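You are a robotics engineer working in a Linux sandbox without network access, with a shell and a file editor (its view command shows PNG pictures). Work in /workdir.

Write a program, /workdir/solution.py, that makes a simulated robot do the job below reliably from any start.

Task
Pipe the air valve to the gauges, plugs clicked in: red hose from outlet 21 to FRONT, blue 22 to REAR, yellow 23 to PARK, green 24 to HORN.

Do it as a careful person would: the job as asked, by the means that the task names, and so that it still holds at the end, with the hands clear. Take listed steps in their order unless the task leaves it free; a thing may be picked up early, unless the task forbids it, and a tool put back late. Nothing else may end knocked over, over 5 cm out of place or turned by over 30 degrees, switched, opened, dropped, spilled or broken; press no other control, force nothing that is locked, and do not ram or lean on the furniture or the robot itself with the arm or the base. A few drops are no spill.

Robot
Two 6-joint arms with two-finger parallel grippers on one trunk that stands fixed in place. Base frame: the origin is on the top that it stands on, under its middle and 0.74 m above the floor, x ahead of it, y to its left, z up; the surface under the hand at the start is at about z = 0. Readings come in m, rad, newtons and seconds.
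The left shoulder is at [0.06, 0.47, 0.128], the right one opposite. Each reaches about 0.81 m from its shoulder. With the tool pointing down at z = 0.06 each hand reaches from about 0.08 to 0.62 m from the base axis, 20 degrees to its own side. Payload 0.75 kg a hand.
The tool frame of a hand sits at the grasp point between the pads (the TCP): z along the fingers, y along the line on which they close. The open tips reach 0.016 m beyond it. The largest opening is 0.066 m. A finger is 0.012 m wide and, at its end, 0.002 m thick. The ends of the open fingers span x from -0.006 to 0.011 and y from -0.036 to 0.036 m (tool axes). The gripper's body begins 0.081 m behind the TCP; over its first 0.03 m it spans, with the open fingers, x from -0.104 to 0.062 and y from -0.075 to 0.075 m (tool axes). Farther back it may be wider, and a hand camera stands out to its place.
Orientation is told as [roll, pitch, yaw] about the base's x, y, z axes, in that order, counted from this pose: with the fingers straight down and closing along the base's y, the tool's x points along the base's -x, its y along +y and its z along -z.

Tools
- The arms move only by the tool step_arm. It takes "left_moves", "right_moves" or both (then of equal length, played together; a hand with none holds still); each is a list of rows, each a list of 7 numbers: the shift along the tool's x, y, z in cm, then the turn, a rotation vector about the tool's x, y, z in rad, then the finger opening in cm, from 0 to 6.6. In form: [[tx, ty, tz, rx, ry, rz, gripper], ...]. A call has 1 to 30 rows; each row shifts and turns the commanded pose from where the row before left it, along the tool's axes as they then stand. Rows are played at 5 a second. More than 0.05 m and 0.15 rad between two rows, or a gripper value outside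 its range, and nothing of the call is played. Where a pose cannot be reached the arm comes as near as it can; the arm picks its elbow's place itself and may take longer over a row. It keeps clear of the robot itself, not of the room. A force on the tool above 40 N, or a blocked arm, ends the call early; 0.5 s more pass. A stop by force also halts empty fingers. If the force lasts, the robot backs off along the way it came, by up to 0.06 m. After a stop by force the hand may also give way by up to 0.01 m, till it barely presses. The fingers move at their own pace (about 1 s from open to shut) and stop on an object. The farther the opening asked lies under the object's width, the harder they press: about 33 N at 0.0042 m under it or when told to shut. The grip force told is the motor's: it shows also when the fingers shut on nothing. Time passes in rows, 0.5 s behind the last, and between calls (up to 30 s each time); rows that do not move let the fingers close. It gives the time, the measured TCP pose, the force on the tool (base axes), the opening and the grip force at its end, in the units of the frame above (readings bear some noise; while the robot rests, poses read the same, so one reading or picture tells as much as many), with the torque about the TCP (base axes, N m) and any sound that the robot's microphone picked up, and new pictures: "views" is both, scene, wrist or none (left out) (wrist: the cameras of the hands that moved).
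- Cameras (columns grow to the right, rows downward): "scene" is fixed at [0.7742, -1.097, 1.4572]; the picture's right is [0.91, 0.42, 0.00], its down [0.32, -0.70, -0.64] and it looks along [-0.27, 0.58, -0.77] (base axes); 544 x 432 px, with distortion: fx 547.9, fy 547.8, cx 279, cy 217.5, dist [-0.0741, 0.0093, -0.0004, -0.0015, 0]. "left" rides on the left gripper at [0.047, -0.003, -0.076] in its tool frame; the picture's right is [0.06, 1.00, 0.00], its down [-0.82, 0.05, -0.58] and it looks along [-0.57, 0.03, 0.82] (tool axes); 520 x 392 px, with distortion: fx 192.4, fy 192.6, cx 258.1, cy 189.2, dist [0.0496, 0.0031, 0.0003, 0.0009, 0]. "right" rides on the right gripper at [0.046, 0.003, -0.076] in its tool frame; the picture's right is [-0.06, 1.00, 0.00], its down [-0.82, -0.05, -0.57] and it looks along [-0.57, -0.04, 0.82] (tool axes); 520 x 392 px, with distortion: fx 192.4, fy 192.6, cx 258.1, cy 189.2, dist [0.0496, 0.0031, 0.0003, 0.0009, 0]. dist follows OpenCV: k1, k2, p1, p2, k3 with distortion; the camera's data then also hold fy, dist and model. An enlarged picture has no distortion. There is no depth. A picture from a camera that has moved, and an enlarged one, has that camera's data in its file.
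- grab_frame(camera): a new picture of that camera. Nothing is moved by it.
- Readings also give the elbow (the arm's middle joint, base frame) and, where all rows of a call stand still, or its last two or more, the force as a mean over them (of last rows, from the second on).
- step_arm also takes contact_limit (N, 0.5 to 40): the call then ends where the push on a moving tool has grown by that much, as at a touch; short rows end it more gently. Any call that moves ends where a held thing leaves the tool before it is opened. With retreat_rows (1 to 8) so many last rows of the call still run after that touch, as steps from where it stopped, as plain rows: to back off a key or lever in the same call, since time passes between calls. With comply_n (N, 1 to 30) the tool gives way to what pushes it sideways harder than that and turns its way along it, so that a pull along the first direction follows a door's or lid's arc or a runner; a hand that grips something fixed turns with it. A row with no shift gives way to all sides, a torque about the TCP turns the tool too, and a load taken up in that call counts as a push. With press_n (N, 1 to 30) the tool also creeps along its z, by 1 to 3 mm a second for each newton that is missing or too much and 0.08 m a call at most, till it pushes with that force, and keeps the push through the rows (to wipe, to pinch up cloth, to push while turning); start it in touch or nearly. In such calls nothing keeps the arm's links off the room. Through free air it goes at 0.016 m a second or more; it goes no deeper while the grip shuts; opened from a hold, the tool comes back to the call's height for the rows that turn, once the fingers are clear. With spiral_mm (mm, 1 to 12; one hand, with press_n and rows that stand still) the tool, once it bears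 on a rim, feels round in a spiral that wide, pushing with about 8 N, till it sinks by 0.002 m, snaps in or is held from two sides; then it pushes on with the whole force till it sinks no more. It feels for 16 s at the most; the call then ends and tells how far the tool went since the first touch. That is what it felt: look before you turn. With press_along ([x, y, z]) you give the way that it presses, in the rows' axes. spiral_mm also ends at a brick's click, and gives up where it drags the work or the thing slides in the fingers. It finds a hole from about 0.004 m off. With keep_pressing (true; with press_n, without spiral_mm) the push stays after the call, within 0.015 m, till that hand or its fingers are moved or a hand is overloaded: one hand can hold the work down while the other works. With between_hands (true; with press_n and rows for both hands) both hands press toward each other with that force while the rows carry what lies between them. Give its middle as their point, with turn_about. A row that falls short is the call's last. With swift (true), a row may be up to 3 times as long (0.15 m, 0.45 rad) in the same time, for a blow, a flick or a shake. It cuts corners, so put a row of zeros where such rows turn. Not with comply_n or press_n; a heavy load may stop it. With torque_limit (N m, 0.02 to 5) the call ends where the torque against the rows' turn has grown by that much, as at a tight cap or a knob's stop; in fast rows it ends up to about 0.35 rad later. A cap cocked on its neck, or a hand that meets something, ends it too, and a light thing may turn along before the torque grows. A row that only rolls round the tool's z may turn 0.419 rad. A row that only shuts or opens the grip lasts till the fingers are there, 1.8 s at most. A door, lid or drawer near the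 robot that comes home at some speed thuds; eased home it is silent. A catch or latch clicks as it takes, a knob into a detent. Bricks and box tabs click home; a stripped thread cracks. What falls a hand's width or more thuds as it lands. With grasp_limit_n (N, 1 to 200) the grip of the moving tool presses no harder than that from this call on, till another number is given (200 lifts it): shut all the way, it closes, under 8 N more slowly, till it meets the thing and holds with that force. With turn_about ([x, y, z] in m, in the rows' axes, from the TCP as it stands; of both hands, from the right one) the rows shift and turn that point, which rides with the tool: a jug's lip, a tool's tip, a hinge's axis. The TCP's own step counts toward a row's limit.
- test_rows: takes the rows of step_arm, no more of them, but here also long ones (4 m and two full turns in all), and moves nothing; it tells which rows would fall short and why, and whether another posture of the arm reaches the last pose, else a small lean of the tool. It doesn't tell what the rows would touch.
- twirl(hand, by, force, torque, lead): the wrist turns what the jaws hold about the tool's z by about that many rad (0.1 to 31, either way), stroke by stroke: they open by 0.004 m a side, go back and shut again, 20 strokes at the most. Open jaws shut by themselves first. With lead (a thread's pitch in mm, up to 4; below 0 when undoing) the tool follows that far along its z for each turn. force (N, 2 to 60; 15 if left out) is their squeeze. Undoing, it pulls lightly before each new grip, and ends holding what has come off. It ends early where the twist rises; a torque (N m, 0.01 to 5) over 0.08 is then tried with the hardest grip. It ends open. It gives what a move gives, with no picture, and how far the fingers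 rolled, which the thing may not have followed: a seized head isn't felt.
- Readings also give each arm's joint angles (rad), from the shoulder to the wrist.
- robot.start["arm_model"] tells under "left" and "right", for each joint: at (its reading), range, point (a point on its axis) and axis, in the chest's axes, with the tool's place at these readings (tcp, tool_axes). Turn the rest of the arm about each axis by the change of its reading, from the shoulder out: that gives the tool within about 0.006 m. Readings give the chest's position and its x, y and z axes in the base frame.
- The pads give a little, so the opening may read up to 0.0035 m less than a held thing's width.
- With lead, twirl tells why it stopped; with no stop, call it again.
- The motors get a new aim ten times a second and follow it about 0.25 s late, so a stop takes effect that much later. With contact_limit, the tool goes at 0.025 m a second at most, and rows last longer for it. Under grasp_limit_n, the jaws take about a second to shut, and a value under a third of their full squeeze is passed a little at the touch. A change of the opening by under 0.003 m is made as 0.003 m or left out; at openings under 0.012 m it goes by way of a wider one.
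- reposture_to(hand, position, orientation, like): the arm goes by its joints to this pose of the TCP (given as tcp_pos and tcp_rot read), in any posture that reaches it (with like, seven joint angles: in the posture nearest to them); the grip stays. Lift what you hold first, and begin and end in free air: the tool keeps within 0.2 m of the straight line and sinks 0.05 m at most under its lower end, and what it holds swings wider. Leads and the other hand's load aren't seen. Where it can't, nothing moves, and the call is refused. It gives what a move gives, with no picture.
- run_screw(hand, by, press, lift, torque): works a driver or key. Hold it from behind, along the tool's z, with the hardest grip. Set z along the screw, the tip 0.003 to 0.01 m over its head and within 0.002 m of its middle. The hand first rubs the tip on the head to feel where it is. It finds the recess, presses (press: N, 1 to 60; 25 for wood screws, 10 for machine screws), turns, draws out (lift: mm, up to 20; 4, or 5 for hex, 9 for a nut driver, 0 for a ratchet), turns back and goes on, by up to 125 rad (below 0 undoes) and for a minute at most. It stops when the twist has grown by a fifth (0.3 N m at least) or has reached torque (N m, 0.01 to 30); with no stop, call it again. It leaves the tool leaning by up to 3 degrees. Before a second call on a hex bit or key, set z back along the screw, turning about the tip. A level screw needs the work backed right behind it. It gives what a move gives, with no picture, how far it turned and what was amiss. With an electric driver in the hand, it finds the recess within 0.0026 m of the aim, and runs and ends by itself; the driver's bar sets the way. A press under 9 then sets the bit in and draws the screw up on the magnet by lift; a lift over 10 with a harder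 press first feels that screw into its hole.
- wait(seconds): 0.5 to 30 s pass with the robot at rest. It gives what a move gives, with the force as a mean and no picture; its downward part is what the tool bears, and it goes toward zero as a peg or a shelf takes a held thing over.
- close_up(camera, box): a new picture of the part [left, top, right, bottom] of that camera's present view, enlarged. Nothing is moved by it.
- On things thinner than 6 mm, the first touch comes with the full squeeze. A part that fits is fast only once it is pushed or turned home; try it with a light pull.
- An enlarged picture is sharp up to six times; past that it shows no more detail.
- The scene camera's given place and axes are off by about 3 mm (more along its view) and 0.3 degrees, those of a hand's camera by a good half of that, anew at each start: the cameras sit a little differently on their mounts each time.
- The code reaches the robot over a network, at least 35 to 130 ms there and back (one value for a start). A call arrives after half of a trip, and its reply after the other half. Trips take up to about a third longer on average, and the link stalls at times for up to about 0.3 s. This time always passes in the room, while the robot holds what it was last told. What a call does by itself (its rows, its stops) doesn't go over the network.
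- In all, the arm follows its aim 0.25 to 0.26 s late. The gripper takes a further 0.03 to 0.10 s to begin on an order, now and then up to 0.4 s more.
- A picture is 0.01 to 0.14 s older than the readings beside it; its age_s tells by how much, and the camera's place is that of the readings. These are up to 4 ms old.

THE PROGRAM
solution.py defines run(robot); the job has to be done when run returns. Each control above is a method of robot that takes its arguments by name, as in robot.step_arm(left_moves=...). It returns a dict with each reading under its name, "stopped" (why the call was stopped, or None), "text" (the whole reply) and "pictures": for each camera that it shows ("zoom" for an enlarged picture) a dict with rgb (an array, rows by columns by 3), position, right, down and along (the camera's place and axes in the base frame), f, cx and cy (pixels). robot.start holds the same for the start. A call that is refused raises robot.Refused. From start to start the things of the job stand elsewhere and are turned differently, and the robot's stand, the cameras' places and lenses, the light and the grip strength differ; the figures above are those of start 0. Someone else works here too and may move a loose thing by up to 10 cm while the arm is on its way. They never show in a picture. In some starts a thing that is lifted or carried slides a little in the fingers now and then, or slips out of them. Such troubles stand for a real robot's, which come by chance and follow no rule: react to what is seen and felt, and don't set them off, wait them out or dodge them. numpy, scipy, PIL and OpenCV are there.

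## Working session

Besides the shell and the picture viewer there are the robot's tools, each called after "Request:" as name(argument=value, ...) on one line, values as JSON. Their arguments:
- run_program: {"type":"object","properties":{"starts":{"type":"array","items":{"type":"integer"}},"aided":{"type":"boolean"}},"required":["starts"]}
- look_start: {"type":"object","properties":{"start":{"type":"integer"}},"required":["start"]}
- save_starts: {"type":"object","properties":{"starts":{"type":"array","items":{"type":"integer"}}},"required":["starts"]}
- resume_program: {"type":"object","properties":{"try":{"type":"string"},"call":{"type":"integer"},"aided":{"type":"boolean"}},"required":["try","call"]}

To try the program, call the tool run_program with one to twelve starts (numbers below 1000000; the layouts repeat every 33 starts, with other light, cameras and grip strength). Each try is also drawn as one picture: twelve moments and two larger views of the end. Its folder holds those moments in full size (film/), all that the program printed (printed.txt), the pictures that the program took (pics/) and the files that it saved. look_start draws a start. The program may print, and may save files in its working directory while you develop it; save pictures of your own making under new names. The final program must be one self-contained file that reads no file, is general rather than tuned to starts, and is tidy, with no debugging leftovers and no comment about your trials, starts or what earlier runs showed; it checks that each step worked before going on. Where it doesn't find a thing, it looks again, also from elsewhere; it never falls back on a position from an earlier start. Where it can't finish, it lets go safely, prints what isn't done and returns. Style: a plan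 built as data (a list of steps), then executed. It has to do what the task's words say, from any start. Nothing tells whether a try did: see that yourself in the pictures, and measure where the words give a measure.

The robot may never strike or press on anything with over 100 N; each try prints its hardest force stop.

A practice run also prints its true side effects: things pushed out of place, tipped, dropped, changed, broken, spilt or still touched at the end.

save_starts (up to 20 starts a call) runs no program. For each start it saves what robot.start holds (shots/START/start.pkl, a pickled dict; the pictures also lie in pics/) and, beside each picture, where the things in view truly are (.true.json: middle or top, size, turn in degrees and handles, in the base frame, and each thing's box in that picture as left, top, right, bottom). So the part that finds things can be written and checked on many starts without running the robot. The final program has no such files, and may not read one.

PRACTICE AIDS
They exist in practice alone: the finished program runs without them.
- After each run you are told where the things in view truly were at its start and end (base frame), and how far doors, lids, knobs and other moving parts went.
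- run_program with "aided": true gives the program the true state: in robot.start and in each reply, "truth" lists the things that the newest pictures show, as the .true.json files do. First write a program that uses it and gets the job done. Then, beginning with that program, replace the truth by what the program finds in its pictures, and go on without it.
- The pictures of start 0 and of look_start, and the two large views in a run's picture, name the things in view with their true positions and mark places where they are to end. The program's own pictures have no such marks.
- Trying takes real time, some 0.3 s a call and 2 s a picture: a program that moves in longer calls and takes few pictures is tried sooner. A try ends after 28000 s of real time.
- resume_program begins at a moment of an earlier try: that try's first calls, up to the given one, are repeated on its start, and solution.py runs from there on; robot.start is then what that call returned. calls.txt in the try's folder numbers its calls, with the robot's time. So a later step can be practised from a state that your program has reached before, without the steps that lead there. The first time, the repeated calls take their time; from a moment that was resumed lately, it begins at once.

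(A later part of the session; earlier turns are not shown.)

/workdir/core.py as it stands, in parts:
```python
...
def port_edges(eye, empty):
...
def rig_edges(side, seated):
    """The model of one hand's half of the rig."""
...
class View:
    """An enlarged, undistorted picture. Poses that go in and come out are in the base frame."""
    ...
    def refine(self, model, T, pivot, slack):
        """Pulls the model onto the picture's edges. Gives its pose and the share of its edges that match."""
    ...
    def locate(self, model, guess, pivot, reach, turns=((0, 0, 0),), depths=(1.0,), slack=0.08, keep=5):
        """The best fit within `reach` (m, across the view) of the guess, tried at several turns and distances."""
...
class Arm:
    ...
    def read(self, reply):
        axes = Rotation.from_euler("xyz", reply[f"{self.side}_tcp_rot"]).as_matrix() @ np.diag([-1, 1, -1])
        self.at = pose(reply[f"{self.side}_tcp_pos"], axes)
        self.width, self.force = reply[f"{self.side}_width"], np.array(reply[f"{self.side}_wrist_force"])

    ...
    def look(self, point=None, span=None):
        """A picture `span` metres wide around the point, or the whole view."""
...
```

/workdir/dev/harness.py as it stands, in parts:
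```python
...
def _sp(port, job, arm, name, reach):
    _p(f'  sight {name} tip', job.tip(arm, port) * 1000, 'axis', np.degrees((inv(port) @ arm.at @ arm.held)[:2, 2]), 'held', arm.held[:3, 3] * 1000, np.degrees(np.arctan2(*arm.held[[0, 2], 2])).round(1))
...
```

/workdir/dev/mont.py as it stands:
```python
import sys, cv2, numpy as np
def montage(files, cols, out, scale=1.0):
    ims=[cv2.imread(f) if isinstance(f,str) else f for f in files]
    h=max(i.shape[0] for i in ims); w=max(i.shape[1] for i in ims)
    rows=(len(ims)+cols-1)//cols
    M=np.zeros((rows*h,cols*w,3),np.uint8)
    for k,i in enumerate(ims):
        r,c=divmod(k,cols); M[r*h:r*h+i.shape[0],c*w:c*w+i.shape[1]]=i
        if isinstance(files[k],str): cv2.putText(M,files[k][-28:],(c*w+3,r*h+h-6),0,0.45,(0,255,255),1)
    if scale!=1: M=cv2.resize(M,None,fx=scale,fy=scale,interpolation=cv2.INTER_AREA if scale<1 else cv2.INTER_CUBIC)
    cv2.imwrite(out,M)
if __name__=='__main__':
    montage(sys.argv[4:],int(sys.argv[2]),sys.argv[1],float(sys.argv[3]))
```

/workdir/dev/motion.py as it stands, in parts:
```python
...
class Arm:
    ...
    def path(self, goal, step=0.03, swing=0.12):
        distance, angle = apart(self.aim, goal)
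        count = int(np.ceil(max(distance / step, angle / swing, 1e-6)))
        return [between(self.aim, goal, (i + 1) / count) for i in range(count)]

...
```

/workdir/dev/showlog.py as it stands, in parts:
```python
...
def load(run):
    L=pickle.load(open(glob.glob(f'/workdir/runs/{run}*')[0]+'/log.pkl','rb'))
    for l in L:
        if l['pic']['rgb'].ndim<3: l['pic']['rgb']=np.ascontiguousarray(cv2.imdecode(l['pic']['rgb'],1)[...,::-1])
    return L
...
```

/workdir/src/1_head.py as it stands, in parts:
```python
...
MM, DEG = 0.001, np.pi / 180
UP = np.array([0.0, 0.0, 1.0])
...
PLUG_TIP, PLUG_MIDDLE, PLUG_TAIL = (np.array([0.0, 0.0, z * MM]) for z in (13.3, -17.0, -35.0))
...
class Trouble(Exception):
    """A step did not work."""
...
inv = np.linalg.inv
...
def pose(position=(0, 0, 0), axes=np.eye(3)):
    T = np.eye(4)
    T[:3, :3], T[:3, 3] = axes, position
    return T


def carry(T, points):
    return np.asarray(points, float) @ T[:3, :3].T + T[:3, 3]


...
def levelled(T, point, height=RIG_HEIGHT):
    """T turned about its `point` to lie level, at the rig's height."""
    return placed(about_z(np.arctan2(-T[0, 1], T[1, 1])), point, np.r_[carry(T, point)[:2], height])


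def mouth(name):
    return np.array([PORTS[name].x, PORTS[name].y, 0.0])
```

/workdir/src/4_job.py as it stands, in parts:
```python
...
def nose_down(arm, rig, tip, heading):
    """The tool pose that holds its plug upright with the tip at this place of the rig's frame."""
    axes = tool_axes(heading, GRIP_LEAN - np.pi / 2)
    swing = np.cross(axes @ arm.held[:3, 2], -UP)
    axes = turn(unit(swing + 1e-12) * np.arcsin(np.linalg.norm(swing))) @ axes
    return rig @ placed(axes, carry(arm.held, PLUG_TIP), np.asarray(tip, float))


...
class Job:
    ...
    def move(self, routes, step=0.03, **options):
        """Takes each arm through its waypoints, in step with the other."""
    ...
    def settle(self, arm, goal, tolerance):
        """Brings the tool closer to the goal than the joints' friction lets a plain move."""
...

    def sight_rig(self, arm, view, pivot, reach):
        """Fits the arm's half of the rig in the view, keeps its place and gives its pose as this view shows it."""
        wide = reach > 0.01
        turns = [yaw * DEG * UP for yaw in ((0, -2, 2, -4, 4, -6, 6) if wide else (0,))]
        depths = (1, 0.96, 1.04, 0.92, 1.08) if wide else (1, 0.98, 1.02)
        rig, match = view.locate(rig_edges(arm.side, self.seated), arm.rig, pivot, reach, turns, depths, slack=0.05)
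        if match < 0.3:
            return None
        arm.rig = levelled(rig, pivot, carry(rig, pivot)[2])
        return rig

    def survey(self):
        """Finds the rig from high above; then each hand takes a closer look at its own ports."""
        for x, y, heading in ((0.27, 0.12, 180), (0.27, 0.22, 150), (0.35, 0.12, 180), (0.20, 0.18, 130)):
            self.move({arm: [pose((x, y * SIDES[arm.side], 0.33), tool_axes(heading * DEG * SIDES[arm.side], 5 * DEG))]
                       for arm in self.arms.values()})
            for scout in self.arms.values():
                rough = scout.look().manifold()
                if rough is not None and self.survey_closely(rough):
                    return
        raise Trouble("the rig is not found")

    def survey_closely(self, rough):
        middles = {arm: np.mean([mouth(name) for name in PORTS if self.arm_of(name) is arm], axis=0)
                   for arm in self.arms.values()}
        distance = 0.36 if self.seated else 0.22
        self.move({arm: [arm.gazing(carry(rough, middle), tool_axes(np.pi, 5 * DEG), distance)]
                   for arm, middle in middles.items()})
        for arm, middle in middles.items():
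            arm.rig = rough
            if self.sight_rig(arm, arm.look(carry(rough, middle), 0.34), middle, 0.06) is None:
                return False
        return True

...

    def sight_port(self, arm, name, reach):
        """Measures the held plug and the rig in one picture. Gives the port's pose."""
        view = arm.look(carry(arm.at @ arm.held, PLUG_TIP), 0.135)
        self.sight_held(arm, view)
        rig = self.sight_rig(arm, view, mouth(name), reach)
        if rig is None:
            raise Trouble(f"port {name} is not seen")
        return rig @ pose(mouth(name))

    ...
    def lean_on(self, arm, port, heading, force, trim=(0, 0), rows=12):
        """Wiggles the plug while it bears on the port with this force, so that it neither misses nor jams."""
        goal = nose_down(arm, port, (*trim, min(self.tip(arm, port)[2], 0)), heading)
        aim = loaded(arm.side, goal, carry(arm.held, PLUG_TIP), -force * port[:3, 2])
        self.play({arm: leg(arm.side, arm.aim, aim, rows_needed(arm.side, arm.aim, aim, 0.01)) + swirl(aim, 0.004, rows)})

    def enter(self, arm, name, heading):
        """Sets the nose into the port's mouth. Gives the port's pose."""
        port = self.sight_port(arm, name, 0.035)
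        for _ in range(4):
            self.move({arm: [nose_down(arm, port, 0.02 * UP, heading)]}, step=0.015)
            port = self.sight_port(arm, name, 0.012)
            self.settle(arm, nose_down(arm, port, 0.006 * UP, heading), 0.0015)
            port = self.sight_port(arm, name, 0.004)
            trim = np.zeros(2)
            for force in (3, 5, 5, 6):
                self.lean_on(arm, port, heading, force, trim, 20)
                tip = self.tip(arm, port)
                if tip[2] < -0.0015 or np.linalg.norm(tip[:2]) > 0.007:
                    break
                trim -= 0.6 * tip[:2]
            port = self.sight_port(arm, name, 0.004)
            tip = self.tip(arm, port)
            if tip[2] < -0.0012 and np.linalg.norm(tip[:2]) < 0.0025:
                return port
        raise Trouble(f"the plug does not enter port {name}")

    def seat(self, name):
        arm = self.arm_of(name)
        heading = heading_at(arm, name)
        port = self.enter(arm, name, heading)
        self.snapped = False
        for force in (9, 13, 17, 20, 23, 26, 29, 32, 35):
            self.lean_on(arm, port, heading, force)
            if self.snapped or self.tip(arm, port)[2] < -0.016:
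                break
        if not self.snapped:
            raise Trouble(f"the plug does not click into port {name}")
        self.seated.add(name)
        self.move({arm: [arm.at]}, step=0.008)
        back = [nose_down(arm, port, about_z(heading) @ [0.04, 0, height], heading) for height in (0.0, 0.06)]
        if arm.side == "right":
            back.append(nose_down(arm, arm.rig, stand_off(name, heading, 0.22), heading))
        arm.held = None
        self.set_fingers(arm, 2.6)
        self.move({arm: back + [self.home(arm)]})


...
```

```bash
cd /workdir && cat runs/018_start8/trace.txt | cut -c1-260; cat dev/harness.py; cat build.sh
```

```text
0 STEP survey  call 0
1     moved right [ 2.   1.9 -9.5]
1     moved left [1.  3.8 0.8]
4     moved right [-0.3  4.2 -0.3]
4     moved left [2.9 2.8 4.4]
4     pic 1 rig q 0.80 d [-1.  -0.3 -2.8] rot [ 0.1 -0.2  0.5]
4     pic 2 rig q 0.73 d [ 3.  -3.2 -0.1] rot [-0.8 -0.5 -2.4]
4 STEP find red ['21', 'FRONT'] call 5
9     moved right [-3.  -0.8 -1.3]
9     moved left [ 2.1 -1.3 -4. ]
9     pic 4 plug q 0.83 d [-0.9 -0.9 -2.2] rot [88.9  1.5  3.7]
9     pic 4 plug q 0.83 d [-0.   0.  -0.1] rot [ 0. -0. -0.]
9     pic 6 plug q 0.79 d [0.4 0.5 3.8] rot [   1.  -127.  -126.8]
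9     pic 6 plug q 0.79 d [0. 0. 0.] rot [ 0.   0.1 -0. ]
9 STEP make_room red 21 call 10
9 STEP make_room red FRONT call 10
9 STEP take red 21 call 10
15     moved right [0.9 2.4 4.3]
15     pic 7 plug q 0.90 d [-2.   1.2 -0. ] rot [ 0.4  2.  -0. ]
16     moved right [2.7 1.  5.4]
16     pic 8 plug q 0.94 d [ 0.1  0.2 -0.1] rot [ 0.   0.2 -0. ]
23   settled [-0.7 -0.3 -0.3] 0.3
26     moved right [ 2.3  3.8 10.3]
27     pic 9 plug q 0.88 d [ 2.2 -3.4 -1.3] rot [-1.6  2.4 -0.1]
27   gripped right lean 38 w 0.0152 held [17.9 -1.9 25.3] 53.4 z 0.0267
27 STEP take red FRONT call 19
30     moved left [-0.5  1.8 -0.5]
30     pic 10 plug q 0.63 d [-2.1  3.5 -6.1] rot [3.8 1.2 0.4]
32     moved left [ 2.7 -0.5  3.9]
32     pic 11 plug q 0.65 d [ 0.4  0.7 -1.3] rot [ 1.9  0.1 -0. ]
42   settled [-0.9 -0.1 -0.8] 0.3
45     moved left [-0.  -2.7  8.8]
46     pic 12 plug q 0.82 d [-0.2  3.   1.1] rot [-5.2  1.3  0.2]
46   gripped left lean 38 w 0.0152 held [17.8 -0.2 24.9] 46.8 z 0.0229
46 STEP bring ['21', 'FRONT'] call 29
56     moved right [ 1.  -1.3  4.6]
56     moved left [5.4 2.9 4.1]
56 STEP seat 21 call 31
56     pic 13 plug q 0.78 d [ 0.1 -1.2  0.5] rot [-0.6 -0.2  2.8]
56     pic 13 rig q 0.89 d [ 1.9  1.6 -0.4] rot [-0.2 -2.4 -1.4]
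56   sight 21 tip [  6.7 -44.6  64.4] axis [-1.6 -0.3] held [18.4 -1.9 23.9] 54.0
58     moved right [ 2.8 -1.6  5.6]
58     pic 14 plug q 0.81 d [-0.   0.3 -0.1] rot [-0.4 -0.   2.8]
58     pic 14 rig q 0.73 d [-0.5 -0.1  0.6] rot [-0.4 -2.5  0. ]
58   sight 21 tip [ 3.9 -1.5 24.2] axis [0.6 0.1] held [18.3 -1.9 24.1] 54.3
66   settled [0.4 0.1 0.4] 0.2
66     pic 15 plug q 0.78 d [-0.   0.7 -0.3] rot [-1.7 -0.1  2.7]
66     pic 15 rig q 0.60 d [-1.  -0.4  0.3] rot [-0.5 -2.4  0. ]
66   sight 21 tip [1.6 0.  5.6] axis [ 0.1 -1.6] held [18.4 -1.9 24.4] 55.9
71   lean 3 tip [-0.3 -0.7 -1.9] F [-0.1 -2.8  1.2] w 0.0152 call 38
71     pic 16 plug q 0.77 d [ 0.  -0.9  0.3] rot [1.5 0.2 3.3]
71     pic 16 rig q 0.49 d [-0.1 -1.3 -2.6] rot [-0.8  0.5 -0.4]
71   sight 21 tip [-0.4  0.3  0.8] axis [2.9 1.4] held [18.4 -1.9 23.9] 54.2
73     moved right [-0.5 -0.5 -4.5]
73     pic 17 plug q 0.78 d [ 0.   0.5 -0.2] rot [-0.9  0.   2.7]
73     pic 17 rig q 0.70 d [0.1 1.6 2.6] rot [-0.3 -2.5  0.5]
73   sight 21 tip [-0.5 -2.4 12.5] axis [-3.3 -1.7] held [18.4 -1.9 24.2] 55.1
77   settled [ 0.1 -0.1 -0.3] 0.1
77     pic 18 plug q 0.78 d [-0.  -0.1  0.1] rot [0.5 0.  2.8]
77     pic 18 rig q 0.61 d [-0.1 -0.1 -0.2] rot [-0.5 -2.4 -0.1]
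77   sight 21 tip [ 0.  -0.1  5.6] axis [0.  0.8] held [18.3 -1.9 24.2] 54.5
83   lean 3 tip [-0.1 -0.5 -1.9] F [ 1.6 -1.1  0.6] w 0.0152 call 44
83     pic 19 plug q 0.76 d [ 0.  -0.6  0.2] rot [0.2 0.1 3.1]
83     pic 19 rig q 0.46 d [ 0.  -1.4 -2.4] rot [-0.7  0.5 -0.3]
83   sight 21 tip [-0.3  0.   0.4] axis [ 2.8 -0.1] held [18.4 -1.9 23.7] 54.2
84     moved right [-2.9  0.5 -4.3]
84     pic 20 plug q 0.78 d [-0.   0.2 -0.1] rot [-0.5 -0.   3.1]
84     pic 20 rig q 0.73 d [0.1 1.5 2.3] rot [-0.2 -2.5  0.4]
84   sight 21 tip [-2.9 -1.4 13.1] axis [-3.3 -1.4] held [18.4 -1.9 23.8] 54.7
89   settled [-0.1  0.3 -0.8] 0.2
89     pic 21 plug q 0.77 d [-0.   0.1 -0. ] rot [0.1 0.  3. ]
89     pic 21 rig q 0.61 d [-0.3 -0.3  0.1] rot [-0.4 -2.5 -0.1]
89   sight 21 tip [-0.1  0.5  4.6] axis [-0.   0.4] held [18.4 -1.9 23.9] 54.5
94   lean 3 tip [ 0.  -0.6 -1.4] F [1.9 1.4 0.2] w 0.0152 call 50
99   lean 5 tip [-0.1 -0.4 -3. ] F [-0.4 -0.6  3.5] w 0.0152 call 51
99     pic 22 plug q 0.76 d [-0.  -0.4  0.1] rot [-0.2  0.   3.5]
99     pic 22 rig q 0.47 d [ 0.  -1.1 -2.5] rot [-0.9  0.6 -0.3]
99   sight 21 tip [-0.4  0.1 -0.5] axis [ 3.  -0.1] held [18.5 -1.9 23.6] 54.5
101     moved right [-3.  -0.  -3.5]
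101     pic 23 plug q 0.77 d [0. 0. 0.] rot [0.  0.  3.1]
101     pic 23 rig q 0.74 d [0.2 1.5 2.7] rot [-0.2 -2.5  0.5]
101   sight 21 tip [-3.  -1.6 13.7] axis [-3.4 -1.1] held [18.5 -1.9 23.6] 54.5
105   settled [ 0.6 -0.4  0.4] 0.2
105     pic 24 plug q 0.78 d [-0.   0.7 -0.3] rot [-0.5 -0.   2.9]
105     pic 24 rig q 0.61 d [0.1 0.1 0. ] rot [-0.3 -2.6 -0. ]
105   sight 21 tip [ 0.4 -0.3  5.9] axis [-0.  -0.5] held [18.4 -2.  24.2] 54.9
110   lean 3 tip [-0.5 -0.1 -1.9] F [ 1.2  1.1 -1.4] w 0.0152 call 57
110     pic 25 plug q 0.77 d [ 0.  -0.5  0.2] rot [-0.7  0.1  3. ]
110     pic 25 rig q 0.50 d [-0.4 -0.5 -1.2] rot [-0.6 -1.2 -0.1]
110   sight 21 tip [-0.1 -0.6 -0.8] axis [ 1.4 -0.7] held [18.6 -1.9 23.5] 55.5
110 TROUBLE the plug does not enter port 21
110 Traceback (most recent call last):
  File "solution.py", line 870, in run
    try: _run(R)
         ~~~~^^^
  File "solution.py", line 813, in run
    getattr(job, action)(*arguments)
    ~~~~~~~~~~~~~~~~~~~~^^^^^^^^^^^^
  File "solution.py", line 825, in g
    r = f(*a, **k)
  File "solution.py", line 778, in seat
    port = self.enter(arm, name, heading)
  File "solution.py", line 773, in enter
    raise Trouble(f"the plug does not enter port {name}")
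<run_path>.Trouble: the plug does not enter port 21


# ================= trial harness (not part of the final program)
import pickle as _pk, time as _time, traceback as _tb
np.set_printoptions(precision=1, suppress=True, linewidth=200)
_LOG, _TXT, _S = [], [], dict(t=0, step='', calls=0)
def _p(*a): _TXT.append(f"{_S['t']:.0f} " + ' '.join(map(str, a)))
def _wrap(cls, name, after=None, before=None):
    f = getattr(cls, name)
    def g(*a, **k):
        if before: before(*a, **k)
        r = f(*a, **k)
        if after: after(r, *a, **k)
        return r
    setattr(cls, name, g)
class _Robot:
    def __init__(s, r): s.r, s.start, s.Refused = r, r.start, r.Refused
    def close_up(s, **k):
        r = s.r.close_up(**k); p = r['pictures']['zoom']
        _LOG.append(dict(cam=k['camera'], pic=dict(p, rgb=cv2.imencode('.jpg', p['rgb'][..., ::-1], [1, 97])[1]), tag=_S['step'], fits=[], t=_S['t']))
        _S['calls'] += 1
        return r
    def step_arm(s, **k):
        r = s.r.step_arm(**k); _S['t'] = r['time_s']; _S['calls'] += 1
        ex = [l for l in r['text'].split('\n') if not l.startswith(('left_', 'right_', 'chest', 'time_s', 'left joints', 'right joints', 'stopped in', 'stops so far'))]
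        if ex or (r['stopped'] and 'as was asked' not in r['stopped']): _p('  !! call', _S['calls'], (r['stopped'] or '')[:150], ex)
        return r
def _loc(r, v, model, guess, pivot, reach, *a, **k):
    T, q = r; kind = 'plug' if model is plug_edges else 'rig'
    if q > 0: _LOG[-1]['fits'].append((kind, T, q, v.outline(model, T)[1], guess, np.array(pivot), reach))
    _p(f'    pic {len(_LOG)-1} {kind} q {q:.2f} d', (carry(T, pivot) - carry(guess, pivot)) * 1000, 'rot', np.degrees(turn_of(T[:3, :3] @ guess[:3, :3].T)))
_wrap(View, 'locate', _loc)
def _sp(port, job, arm, name, reach):
    _p(f'  sight {name} tip', job.tip(arm, port) * 1000, 'axis', np.degrees((inv(port) @ arm.at @ arm.held)[:2, 2]), 'held', arm.held[:3, 3] * 1000, np.degrees(np.arctan2(*arm.held[[0, 2], 2])).round(1))
_wrap(Job, 'sight_port', _sp)
_wrap(Job, 'lean_on', lambda r, job, arm, port, h, f, *a, **k: _p(f'  lean {f} tip', job.tip(arm, port) * 1000, 'F', arm.force, 'w', arm.width, 'call', _S['calls']))
_wrap(Job, 'settle', lambda r, job, arm, goal, tol: _p('  settled', (arm.at[:3, 3] - goal[:3, 3]) * 1000, round(np.degrees(apart(arm.at, goal)[1]), 1)))
_wrap(Job, 'grip', lambda r, job, arm, c, lean: _p(f'  gripped {arm.side} lean {lean/DEG:.0f} w', arm.width, 'held', arm.held[:3, 3] * 1000, np.degrees(np.arctan2(*arm.held[[0, 2], 2])).round(1), 'z', arm.at[2, 3].round(4)))
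def _mv(r, job, routes, *a, **k):
    for arm, route in routes.items():
        bad = [i for i, T in enumerate(route) if not reaches(arm.side, T)]
        _p(f'    moved {arm.side}', (arm.at[:3, 3] - route[-1][:3, 3]) * 1000, *(['UNREACH', bad, inverse(arm.side, route[bad[0]]).round(2).tolist()] if bad else []))
_wrap(Job, 'move', _mv)
def _step(name):
    def before(job, *a):
        _S['step'] = name + ' ' + ' '.join(map(str, a)); _S['job'] = job; _p('STEP', _S['step'], 'call', _S['calls'])
    return before
for _n in ('survey', 'find', 'make_room', 'take', 'bring', 'seat', 'recover', 'inspect'):
    if hasattr(Job, _n): _wrap(Job, _n, before=_step(_n))
_ti = Trouble.__init__
def _trouble(self, *a):
    _ti(self, *a); _p('TROUBLE', *a); print(f"{_S['t']:.0f}s [{_S['step']}]", *a)
Trouble.__init__ = _trouble
_run = run
def run(robot):
    R = _Robot(robot); t0 = _time.time()
    try: _run(R)
    except Exception as e:
        _p(_tb.format_exc()); print('EXC', repr(e)[:200])
    finally:
        job = _S.get('job')
        if job is not None:
            print('seated', len(job.seated), 'real', round(_time.time() - t0))
            if job.arms['left'].rig is not None:
                sc = robot.start['pictures']['scene']; c = carry(inv(camera_pose(sc)), job.arms['left'].rig[:3, 3] + [0.04, 0, 0.06]); c = c[:2] / c[2] * sc['f'] + [sc['cx'], sc['cy']]
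                x, y = np.clip(c - [90, 71], 0, [544 - 180, 432 - 143]); _S['step'] = 'end'
                R.close_up(camera='scene', box=[int(x), int(y), int(x) + 180, int(y) + 143])
        _pk.dump(_LOG, open('log.pkl', 'wb')); open('trace.txt', 'w').write('\n'.join(_TXT))
#!/bin/sh
cd /workdir; cat src/1_head.py src/2_vision.py src/3_arms.py src/4_job.py > core.py
if [ "$1" = final ]; then cp core.py solution.py; else cat core.py dev/harness.py $1 > solution.py; fi
python -c "import ast;ast.parse(open('/workdir/solution.py').read())"
```

```bash
cd /workdir && cat dev/showlog.py && python dev/showlog.py 2 1.3 018:"[14,15,16,22]"
```

```text
import sys,pickle,glob; sys.path.insert(0,'/workdir/dev')
from mont import *
def load(run):
    L=pickle.load(open(glob.glob(f'/workdir/runs/{run}*')[0]+'/log.pkl','rb'))
    for l in L:
        if l['pic']['rgb'].ndim<3: l['pic']['rgb']=np.ascontiguousarray(cv2.imdecode(l['pic']['rgb'],1)[...,::-1])
    return L
def render(l,label,fit=True):
    im=np.ascontiguousarray(l['pic']['rgb'][...,::-1])
    for n,f in enumerate(l.get('fits',[])):
        if fit:
            for p in f[3]: cv2.circle(im,tuple(int(x*16) for x in p),9,(0,255,0) if f[0]=='plug' else (255,255,0),-1,cv2.LINE_AA,4)
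        cv2.putText(im,f'{f[0]} {f[2]:.2f}',(3+110*n,385),0,0.6,(0,255,255),2)
    cv2.putText(im,f"{label} {l['cam'][0]} {l['tag']}",(3,16),0,0.55,(255,0,255),2)
    return im
if __name__=='__main__':
    # usage: showlog.py cols scale RUN:idx RUN:idx ...
    ims=[]
    for a in sys.argv[3:]:
        run,idx=a.split(':');L=load(run);idx=range(len(L)) if idx=='all' else eval(idx)
        for i in ([idx] if isinstance(idx,int) else idx):
            if i<len(L): ims.append(render(L[i],f'{run[-3:]}/{i%len(L)}'))
    montage(ims,int(sys.argv[1]),'/workdir/view/a.png',float(sys.argv[2]))
```

View /workdir/view/a.png

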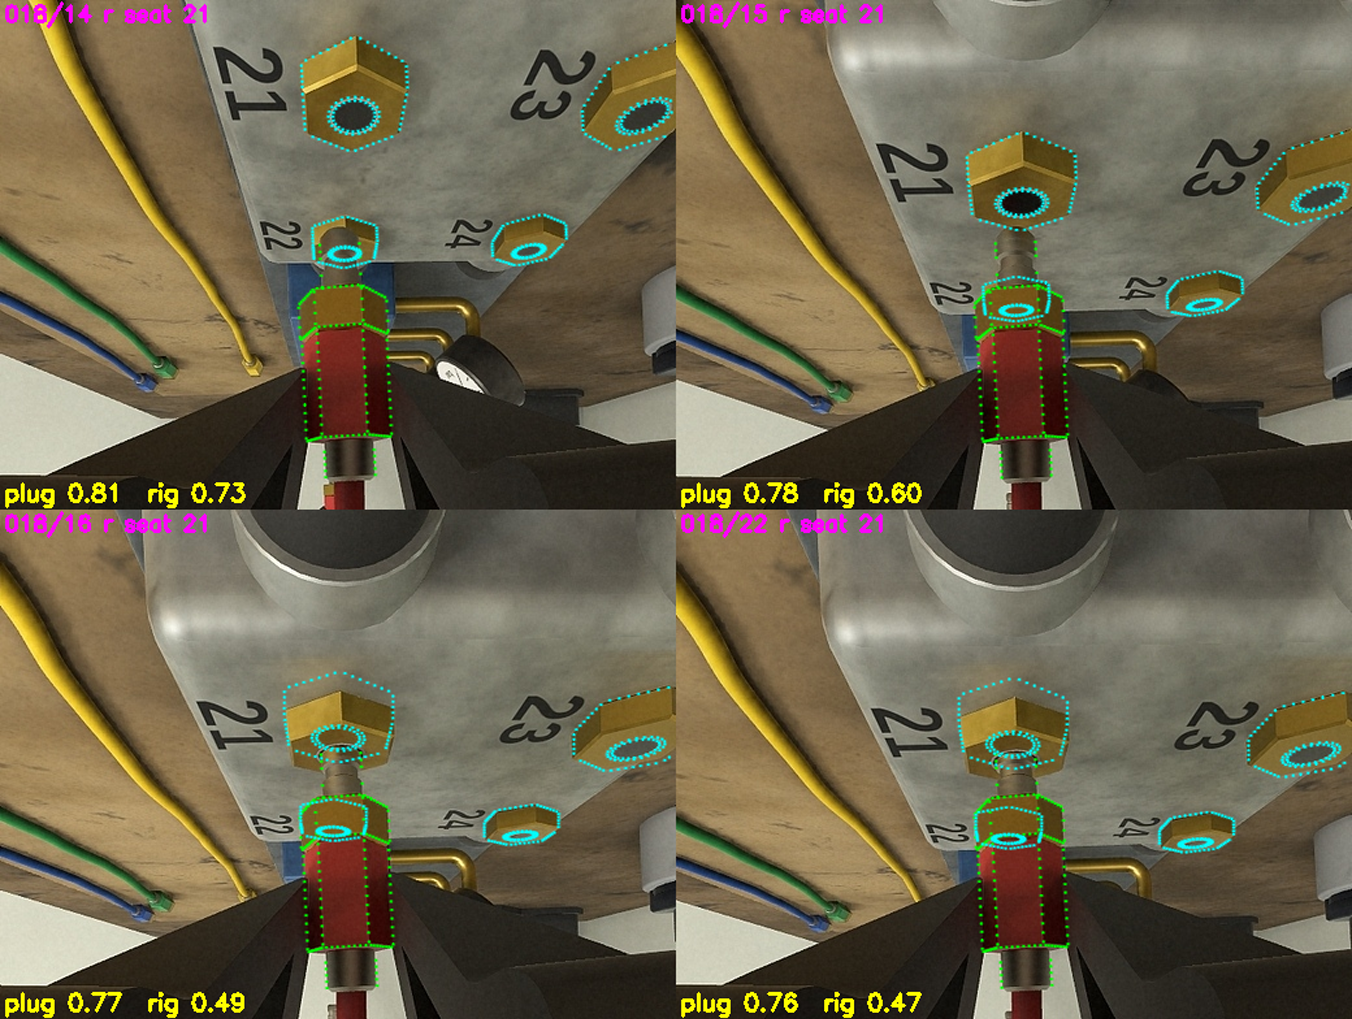

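```bash
cd /workdir && cat dev/h1.py && cat > dev/t1.py <<'EOF'
import sys; sys.path.insert(0,'/workdir/dev')
from h1 import *
from showlog import load
np.set_printoptions(precision=1, suppress=True, linewidth=200)
L=load('018')
prev=None
for i in range(13,26):
    l=L[i]; v=View(l['pic'])
    plug=[f for f in l['fits'] if f[0]=='plug'][0][1]
    f=[f for f in l['fits'] if f[0]=='rig'][0]
    if prev is None: prev=f[1]; continue
    m=mouth('21')
    rig,q=v.locate(rig_edges('right',set()),prev,m,f[6],((0,0,0),),(1,.98,1.02),slack=0.05)
    def port_only(eye): return port_edges(eye-m,True)+[*m,0,0,0]
    p2,q2=v.refine(port_only,rig,m,0.003)
    tip=lambda R:(carry(inv(R)@plug,PLUG_TIP)-m)*1000
    print(i,round(q,2),tip(rig),round(q2,2),tip(p2),'old',tip(f[1]), 'port',carry(rig,m)*1000)
    prev=rig
EOF
python dev/t1.py
```

```text
import sys,pickle,json,time; sys.path.insert(0,'/workdir/dev')
exec(open('/workdir/src/1_head.py').read()+open('/workdir/src/2_vision.py').read()+open('/workdir/src/3_arms.py').read())
np.set_printoptions(precision=2,suppress=True,linewidth=180)
def truth(s):
    T=json.load(open(f'/workdir/shots/{s}/pics/000_scene.true.json'))['things']
    r=[x for x in T if x['name'].endswith('rig')][0]
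    return pose([*r['centre'][:2],0.059],about_z(np.radians(r['yaw']-90))),T
def undist(p):
    K=np.array([[p['f'],0,p['cx']],[0,p['fy'],p['cy']],[0,0,1]]);K2=K.copy();K2[1,1]=p['f']
    return dict(p,rgb=cv2.undistort(p['rgb'],K,np.array(p['dist']),None,K2))
if __name__=='__main__':
    for name,port in PORTS.items():
        for h,out in ((0,0),(0.06,0.05),(0.24,0.05)):
            Q=[]
            for s in range(33):
                W,_=truth(s);R=W[:3,:3]@tool_axes(port.heading,GRIP_LEAN-np.pi/2)
                p=carry(W,mouth(name)+about_z(port.heading)@[out,0,h-0.012])
                Q.append(inverse(port.side,placed(R,np.array([0.026,0,0.031]),p)))
            print(name,h,np.min(Q,0),np.max(Q,0))
    for s in range(33):
        st=pickle.load(open(f'/workdir/shots/{s}/start.pkl','rb'));W,_=truth(s);o=[]
        for side in SIDES:
            t=time.time();v=View(undist(st['pictures'][side]));M=v.manifold()
            o.append(None if M is None else np.r_[(carry(M,[.03,.1,0])-carry(W,[.03,.1,0]))[:2]*1000,np.degrees(turn_of((M@inv(W))[:3,:3])[2])].round())
        print(s,o,round(time.time()-t,2),end=' | ' if s%2==0 else '\n')
14 0.71 [ 3.9 -1.4 24.2] 0.84 [ 3.9 -0.9 23.8] old [ 3.9 -1.5 24.2] port [ 271.4 -216.3   56.4]
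15 0.6 [1.6 0.  5.6] 0.82 [1.6 0.6 5.2] old [1.6 0.  5.6] port [ 270.4 -216.8   56.6]
16 0.59 [ 0.1 -1.5 -1.5] 0.73 [ 0.3 -2.5 -1. ] old [-0.4  0.3  0.8] port [ 269.6 -216.2   56.3]
17 0.68 [-0.4 -2.5 12.6] 0.84 [-0.5 -2.  12.3] old [-0.5 -2.4 12.5] port [ 270.3 -216.5   56.6]
18 0.61 [ 0.1 -0.1  5.6] 0.81 [0.  0.4 5.3] old [ 0.  -0.1  5.6] port [ 270.3 -216.6   56.5]
19 0.55 [ 0.2 -2.1 -1.6] 0.7 [ 0.2 -2.3 -1.5] old [-0.3  0.   0.4] port [ 269.6 -215.8   56.1]
20 0.72 [-2.9 -1.4 13.1] 0.82 [-2.9 -0.8 12.6] old [-2.9 -1.4 13.1] port [ 270.4 -216.5   56.4]
21 0.61 [-0.1  0.6  4.5] 0.83 [-0.1  1.   4.3] old [-0.1  0.5  4.6] port [ 270.1 -216.9   56.6]
22 0.55 [-0.  -1.3 -3.1] 0.71 [-0.  -1.3 -3.1] old [-0.4  0.1 -0.5] port [ 269.6 -216.4   56.5]
23 0.73 [-3.  -1.6 13.7] 0.82 [-3.  -0.9 13.2] old [-3.  -1.6 13.7] port [ 270.3 -216.4   56.6]
24 0.6 [ 0.4 -0.3  5.9] 0.82 [0.3 0.1 5.6] old [ 0.4 -0.3  5.9] port [ 270.4 -216.3   56.6]
25 0.6 [ 0.1 -1.7 -1.6] 0.75 [ 0.2 -2.3 -1.3] old [-0.1 -0.6 -0.8] port [ 269.7 -215.8   56.2]
```

```bash
cd /workdir && python - <<'EOF'
import re
p='src/4_job.py'; s=open(p).read()
old=s[s.index('    def sight_rig('):s.index('    def survey(self)')]
new='''    def sight_rig(self, arm, view, guess, pivot, reach):
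        """Fits the arm's half of the rig in the view, keeps its place and gives its pose as this view shows it."""
        wide = reach > 0.015
        turns = [yaw * DEG * UP for yaw in ((0, -2, 2, -4, 4, -6, 6) if wide else (0,))]
        depths = (1, 0.96, 1.04, 0.92, 1.08) if wide else (1, 0.98, 1.02)
        rig, match = view.locate(rig_edges(arm.side, self.seated), guess, pivot, reach, turns, depths, slack=0.05)
        if match < 0.3:
            return None
        arm.rig = levelled(rig, pivot, carry(rig, pivot)[2])
        return rig

'''
s=s.replace(old,new)
s=s.replace('''            arm.rig = rough
            if self.sight_rig(arm, arm.look(carry(rough, middle), 0.34), middle, 0.06) is None:''','''            if self.sight_rig(arm, arm.look(carry(rough, middle), 0.34), rough, middle, 0.06) is None:''')
s=s.replace('''    def sight_port(self, arm, name, reach):
        """Measures the held plug and the rig in one picture. Gives the port's pose."""''','''    def sight_port(self, arm, name, port, reach):
        """Measures the held plug and the rig in one picture. Gives the port's pose."""''')
s=s.replace("rig = self.sight_rig(arm, view, mouth(name), reach)","rig = self.sight_rig(arm, view, port @ pose(-mouth(name)), mouth(name), reach)")
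old=s[s.index('    def enter('):s.index('    def seat(')]
new='''    def enter(self, arm, name, heading):
        """Sets the nose into the port's mouth. Gives the port's pose."""
        port = self.sight_port(arm, name, arm.rig @ pose(mouth(name)), 0.035)
        for _ in range(4):
            self.move({arm: [nose_down(arm, port, 0.02 * UP, heading)]}, step=0.015)
            port = self.sight_port(arm, name, port, 0.012)
            self.settle(arm, nose_down(arm, port, 0.007 * UP, heading), 0.0015)
            port = self.sight_port(arm, name, port, 0.004)
            trim = np.zeros(2)
            for force in (3, 5, 6, 7):
                self.lean_on(arm, port, heading, force, trim, 20)
                *across, height = self.tip(arm, port)
                if np.linalg.norm(across) > 0.005:
                    break
                if height < -0.0022 and np.linalg.norm(across) < 0.003:
                    return port @ pose([*across, 0])
                trim -= 0.6 * np.array(across)
        raise Trouble(f"the plug does not enter port {name}")

'''
s=s.replace(old,new)
open(p,'w').write(s)
p='dev/harness.py'; s=open(p).read()
s=s.replace("def _sp(port, job, arm, name, reach):","def _sp(port, job, arm, name, *a):")
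open(p,'w').write(s)
EOF
./build.sh
```

```text
(no output)
```

Request:
run_program(starts=[8,5])

```text
start 8: the program ran to its end; ended at 151 s after 66 calls; force stops 0; side effects: air red hose b is still touched; picture: runs/019_start8/film.png
truly, at the start (base frame, m): red air hose middle [0.378, -0.034, 0.016]; red hose plug middle [0.383, -0.287, 0.019], turned -88.0 degrees; red hose plug middle [0.375, 0.22, 0.019], turned -87.0 degrees; blue air hose middle [0.458, -0.033, 0.016]; blue hose plug middle [0.463, -0.286, 0.019], turned -88.0 degrees; blue hose plug middle [0.455, 0.221, 0.019], turned -88.0 degrees; yellow air hose middle [0.339, -0.098, 0.016]; yellow hose plug middle [0.344, -0.352, 0.019], turned -88.0 degrees; yellow hose plug middle [0.336, 0.155, 0.019], turned -88.0 degrees; green air hose middle [0.419, -0.097, 0.016]; green hose plug middle [0.424, -0.351, 0.019], turned -88.0 degrees; green hose plug middle [0.416, 0.156, 0.019], turned -88.0 degrees; air valve test rig middle [0.233, -0.068, 0.058], turned 91.0 degrees; air valve job board middle [0.321, -0.067, 0.006], turned 91.0 degrees
truly, at the end (base frame, m): red air hose middle [0.259, -0.102, 0.195]; red hose plug middle [0.268, -0.217, 0.07], turned 99.0 degrees; red hose plug middle [0.254, 0.008, 0.072], turned 40.0 degrees; blue air hose middle [0.458, -0.033, 0.016]; blue hose plug middle [0.463, -0.286, 0.019], turned -89.0 degrees; blue hose plug middle [0.455, 0.221, 0.019], turned -88.0 degrees; yellow air hose middle [0.339, -0.098, 0.016]; yellow hose plug middle [0.344, -0.352, 0.019], turned -89.0 degrees; yellow hose plug middle [0.336, 0.155, 0.019], turned -88.0 degrees; green air hose middle [0.419, -0.097, 0.016]; green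 hose plug middle [0.424, -0.351, 0.019], turned -89.0 degrees; green hose plug middle [0.416, 0.156, 0.019], turned -88.0 degrees; air valve test rig middle [0.233, -0.068, 0.058], turned 91.0 degrees; air valve job board middle [0.321, -0.067, 0.006], turned 91.0 degrees
151s [seat FRONT] the plug does not click into port FRONT
EXC Trouble('the plug does not click into port FRONT')
seated 1 real 250

start 5: the program ran to its end; ended at 47 s after 30 calls; force stops 0; side effects: air red hose a is still touched; picture: runs/019_start5/film.png
truly, at the start (base frame, m): red air hose middle [0.415, -0.01, 0.016]; red hose plug middle [0.412, -0.263, 0.019], turned -90.0 degrees; red hose plug middle [0.419, 0.244, 0.019], turned -89.0 degrees; blue air hose middle [0.495, -0.011, 0.016]; blue hose plug middle [0.492, -0.265, 0.019], turned -90.0 degrees; blue hose plug middle [0.499, 0.242, 0.019], turned -89.0 degrees; yellow air hose middle [0.374, -0.073, 0.016]; yellow hose plug middle [0.371, -0.327, 0.019], turned -90.0 degrees; yellow hose plug middle [0.378, 0.18, 0.019], turned -89.0 degrees; green air hose middle [0.454, -0.075, 0.016]; green hose plug middle [0.451, -0.328, 0.019], turned -90.0 degrees; green hose plug middle [0.458, 0.179, 0.019], turned -89.0 degrees; air valve test rig middle [0.269, -0.04, 0.058], turned 89.0 degrees; air valve job board middle [0.357, -0.041, 0.006], turned 89.0 degrees
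truly, at the end (base frame, m): red air hose middle [0.404, -0.005, 0.038]; red hose plug middle [0.41, -0.252, 0.062], turned 128.0 degrees; red hose plug middle [0.368, 0.242, 0.02], turned 7.0 degrees; blue air hose middle [0.495, -0.011, 0.016]; blue hose plug middle [0.492, -0.265, 0.019], turned -90.0 degrees; blue hose plug middle [0.499, 0.242, 0.019], turned -89.0 degrees; yellow air hose middle [0.374, -0.074, 0.016]; yellow hose plug middle [0.374, -0.327, 0.02], turned -130.0 degrees; yellow hose plug middle [0.373, 0.18, 0.019], turned -87.0 degrees; green air hose middle [0.454, -0.075, 0.016]; green hose plug middle [0.451, -0.328, 0.019], turned -90.0 degrees; green hose plug middle [0.458, 0.179, 0.019], turned -89.0 degrees; air valve job board middle [0.357, -0.041, 0.006], turned 89.0 degrees; air valve test rig middle [0.269, -0.04, 0.058], turned 89.0 degrees
47s [bring ['21', 'FRONT']] the plug slipped out of the left hand
EXC Trouble('the plug slipped out of the left hand')
seated 0 real 63
```

```bash
cd /workdir && sed -n '/STEP seat 21/,/TROUBLE/p' runs/019_start8/trace.txt | cut -c1-200; echo; sed -n '/STEP take red 21/,/TROUBLE/p' runs/019_start5/trace.txt | cut -c1-260; python dev/showlog.py 3 1.0 019_start8:"range(16,21)" 019_start5:"range(9,13)"
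```

```text
57 STEP seat 21 call 31
57     pic 13 plug q 0.82 d [ 0.   0.1 -0.1] rot [-0.9  0.2  1.7]
57     pic 13 rig q 0.89 d [ 1.7  1.7 -0.1] rot [-0.1 -2.4 -1.3]
57   sight 21 tip [  6.  -44.2  62.4] axis [-2.1 -0.6] held [16.1 -2.  24.2] 53.5
60     moved right [ 2.9 -2.5  4.3]
60     pic 14 plug q 0.87 d [-0.   0.1 -0. ] rot [ 0. -0.  2.]
60     pic 14 rig q 0.77 d [-0.8 -0.5  0.6] rot [-0.2 -0.  -0. ]
60   sight 21 tip [ 3.8 -2.5 23.5] axis [0.4 0.1] held [16.  -2.  24.3] 53.4
66   settled [-0.3 -0.5 -0.4] 0.3
66     pic 15 plug q 0.83 d [0. 0. 0.] rot [-0.1  0.1  2. ]
66     pic 15 rig q 0.62 d [-0.7  0.1  0.2] rot [ 0.  -0.2  0. ]
66   sight 21 tip [ 0.4 -1.   6.4] axis [-0.  -0.3] held [16.  -2.  24.3] 53.4
72   lean 3 tip [-0.2 -0.2 -2.1] F [-0.7 -1.   0.6] w 0.0152 call 38
77   lean 5 tip [-0.3  0.3 -4. ] F [-0.3 -1.8  2.2] w 0.0152 call 39
80   lean 9 tip [-0.1  0.  -6.9] F [1.8 0.7 4.9] w 0.0152 call 40
83   lean 13 tip [-0.2  0.1 -8.3] F [-1.3 -1.9 12.4] w 0.0152 call 41
86   lean 17 tip [-0.1  0.6 -8.9] F [ 0.2  0.8 15.4] w 0.0152 call 42
89   lean 20 tip [-0.2  0.8 -9.4] F [-0.8  1.4 18.9] w 0.0152 call 43
92   lean 23 tip [-0.2  0.7 -9.4] F [-0.7 -0.4 23.1] w 0.0152 call 44
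96   !! call 45  ['heard: snap']
96   lean 26 tip [ -0.6   0.4 -13.6] F [ 2.6  5.3 16.3] w 0.0152 call 45
97     moved right [0.1 0.  0.1]
102     moved right [ 0.3 -0.2 -1.3]
102 STEP seat FRONT call 48
102     pic 16 plug q 0.80 d [-0.1 -0.  -0.3] rot [  1.5   0.1 -16.2]
102     pic 16 rig q 0.38 d [7.5 6.5 5.5] rot [0.5 0.4 1.1]
102   sight FRONT tip [ 8.4 34.5 53. ] axis [1.1 1.1] held [16.5 -0.2 22.7] 50.1
105     moved left [ 0.4  4.9 -3.1]
105     pic 17 plug q 0.76 d [-0.1 -0.4 -0.1] rot [  0.1   0.2 -16.3]
105     pic 17 rig q 0.37 d [ 0.2 -0.1 -2.2] rot [-0.  -0.3  0.2]
105   sight FRONT tip [ 1.2  5.2 19.1] axis [-0.1  0.9] held [16.4 -0.1 23. ] 50.4
112   settled [ 0.3 -0.8 -0.1] 0.2
112     pic 18 plug q 0.79 d [-0.  -0.1 -0.1] rot [  0.2   0.1 -16.3]
112     pic 18 rig q 0.35 d [-0.3  0.2 -0.4] rot [-0.2 -0.1 -0.1]
112   sight FRONT tip [ 0.8 -0.9  7.5] axis [0.1 0.3] held [16.4 -0.2 23.1] 50.6
118   lean 3 tip [ 0.9  2.6 -1.5] F [-0.5  0.9  1. ] w 0.0145 call 55
122   lean 5 tip [ 0.2  0.8 -4.3] F [-0.1  0.8  3.4] w 0.0145 call 56
126   lean 9 tip [-0.2  0.7 -6. ] F [-0.5 -1.7  7.7] w 0.0142 call 57
129   lean 13 tip [ 0.   1.1 -8.5] F [ 0.4 -3.2 10.1] w 0.0135 call 58
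132   lean 17 tip [ 0.3  0.8 -9.7] F [ 1.  -3.8 13.8] w 0.0132 call 59
135   lean 20 tip [  0.4   0.9 -10.1] F [ 0.6 -3.4 20.1] w 0.0132 call 60
138   lean 23 tip [  0.4   1.1 -10.5] F [ 0.3 -1.  20.4] w 0.0132 call 61
142   lean 26 tip [  0.4   1.2 -10.9] F [ 1.9 -4.6 24.3] w 0.0132 call 62
145   lean 29 tip [  0.8   1.2 -11.2] F [ 1.  -2.3 27.9] w 0.0132 call 63
148   lean 32 tip [  0.8   1.2 -11.3] F [ 0.2 -2.4 31.3] w 0.0132 call 64
151   lean 35 tip [  0.5   1.3 -13.6] F [ 0.8 -5.  30.5] w 0.0132 call 65
151 TROUBLE the plug does not click into port FRONT

9 STEP take red 21 call 10
15     moved right [-1.3  1.1  1.7]
15     pic 7 plug q 0.92 d [7.2 2.9 7.4] rot [-0.4 -3.5  0.4]
17     moved right [-1.5  3.6  2.6]
17     pic 8 plug q 0.94 d [-1.1  1.4 -0.5] rot [0.2 0.2 0.1]
27   settled [-0.5  0.5 -0.2] 0.2
30     moved right [1.7 2.9 7.6]
31     pic 9 plug q 0.86 d [-0.8 -1.6  2.8] rot [-1.5 -0.6 -0.2]
31   gripped right lean 38 w 0.0154 held [19.1  0.8 20.9] 53.5 z 0.0292
31 STEP take red FRONT call 20
34     moved left [-0.  -0.9  2.1]
34     pic 10 plug q 0.68 d [ 3.8 -7.4  5.4] rot [ 3.  -1.3 -0.4]
36     moved left [-0.   2.   1.2]
36     pic 11 plug q 0.67 d [-0.6 -1.9 -0.5] rot [ 1.4 -0.1 -0.2]
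39   settled [ 0.2 -1.8 -0.3] 0.5
42     moved left [ 1.1 -3.5  8.2]
44     pic 12 plug q 0.68 d [ 1.6 -0.5  2.3] rot [-3.8 -0.2 -0.2]
44   gripped left lean 38 w 0.0154 held [16.3  1.7 21.3] 48.2 z 0.0306
44 STEP bring ['21', 'FRONT'] call 28
47   !! call 29 stopped in row 6 (left hand): the held thing left the tool; the commanded pose is now the measured one []
47 TROUBLE the plug slipped out of the left hand
```

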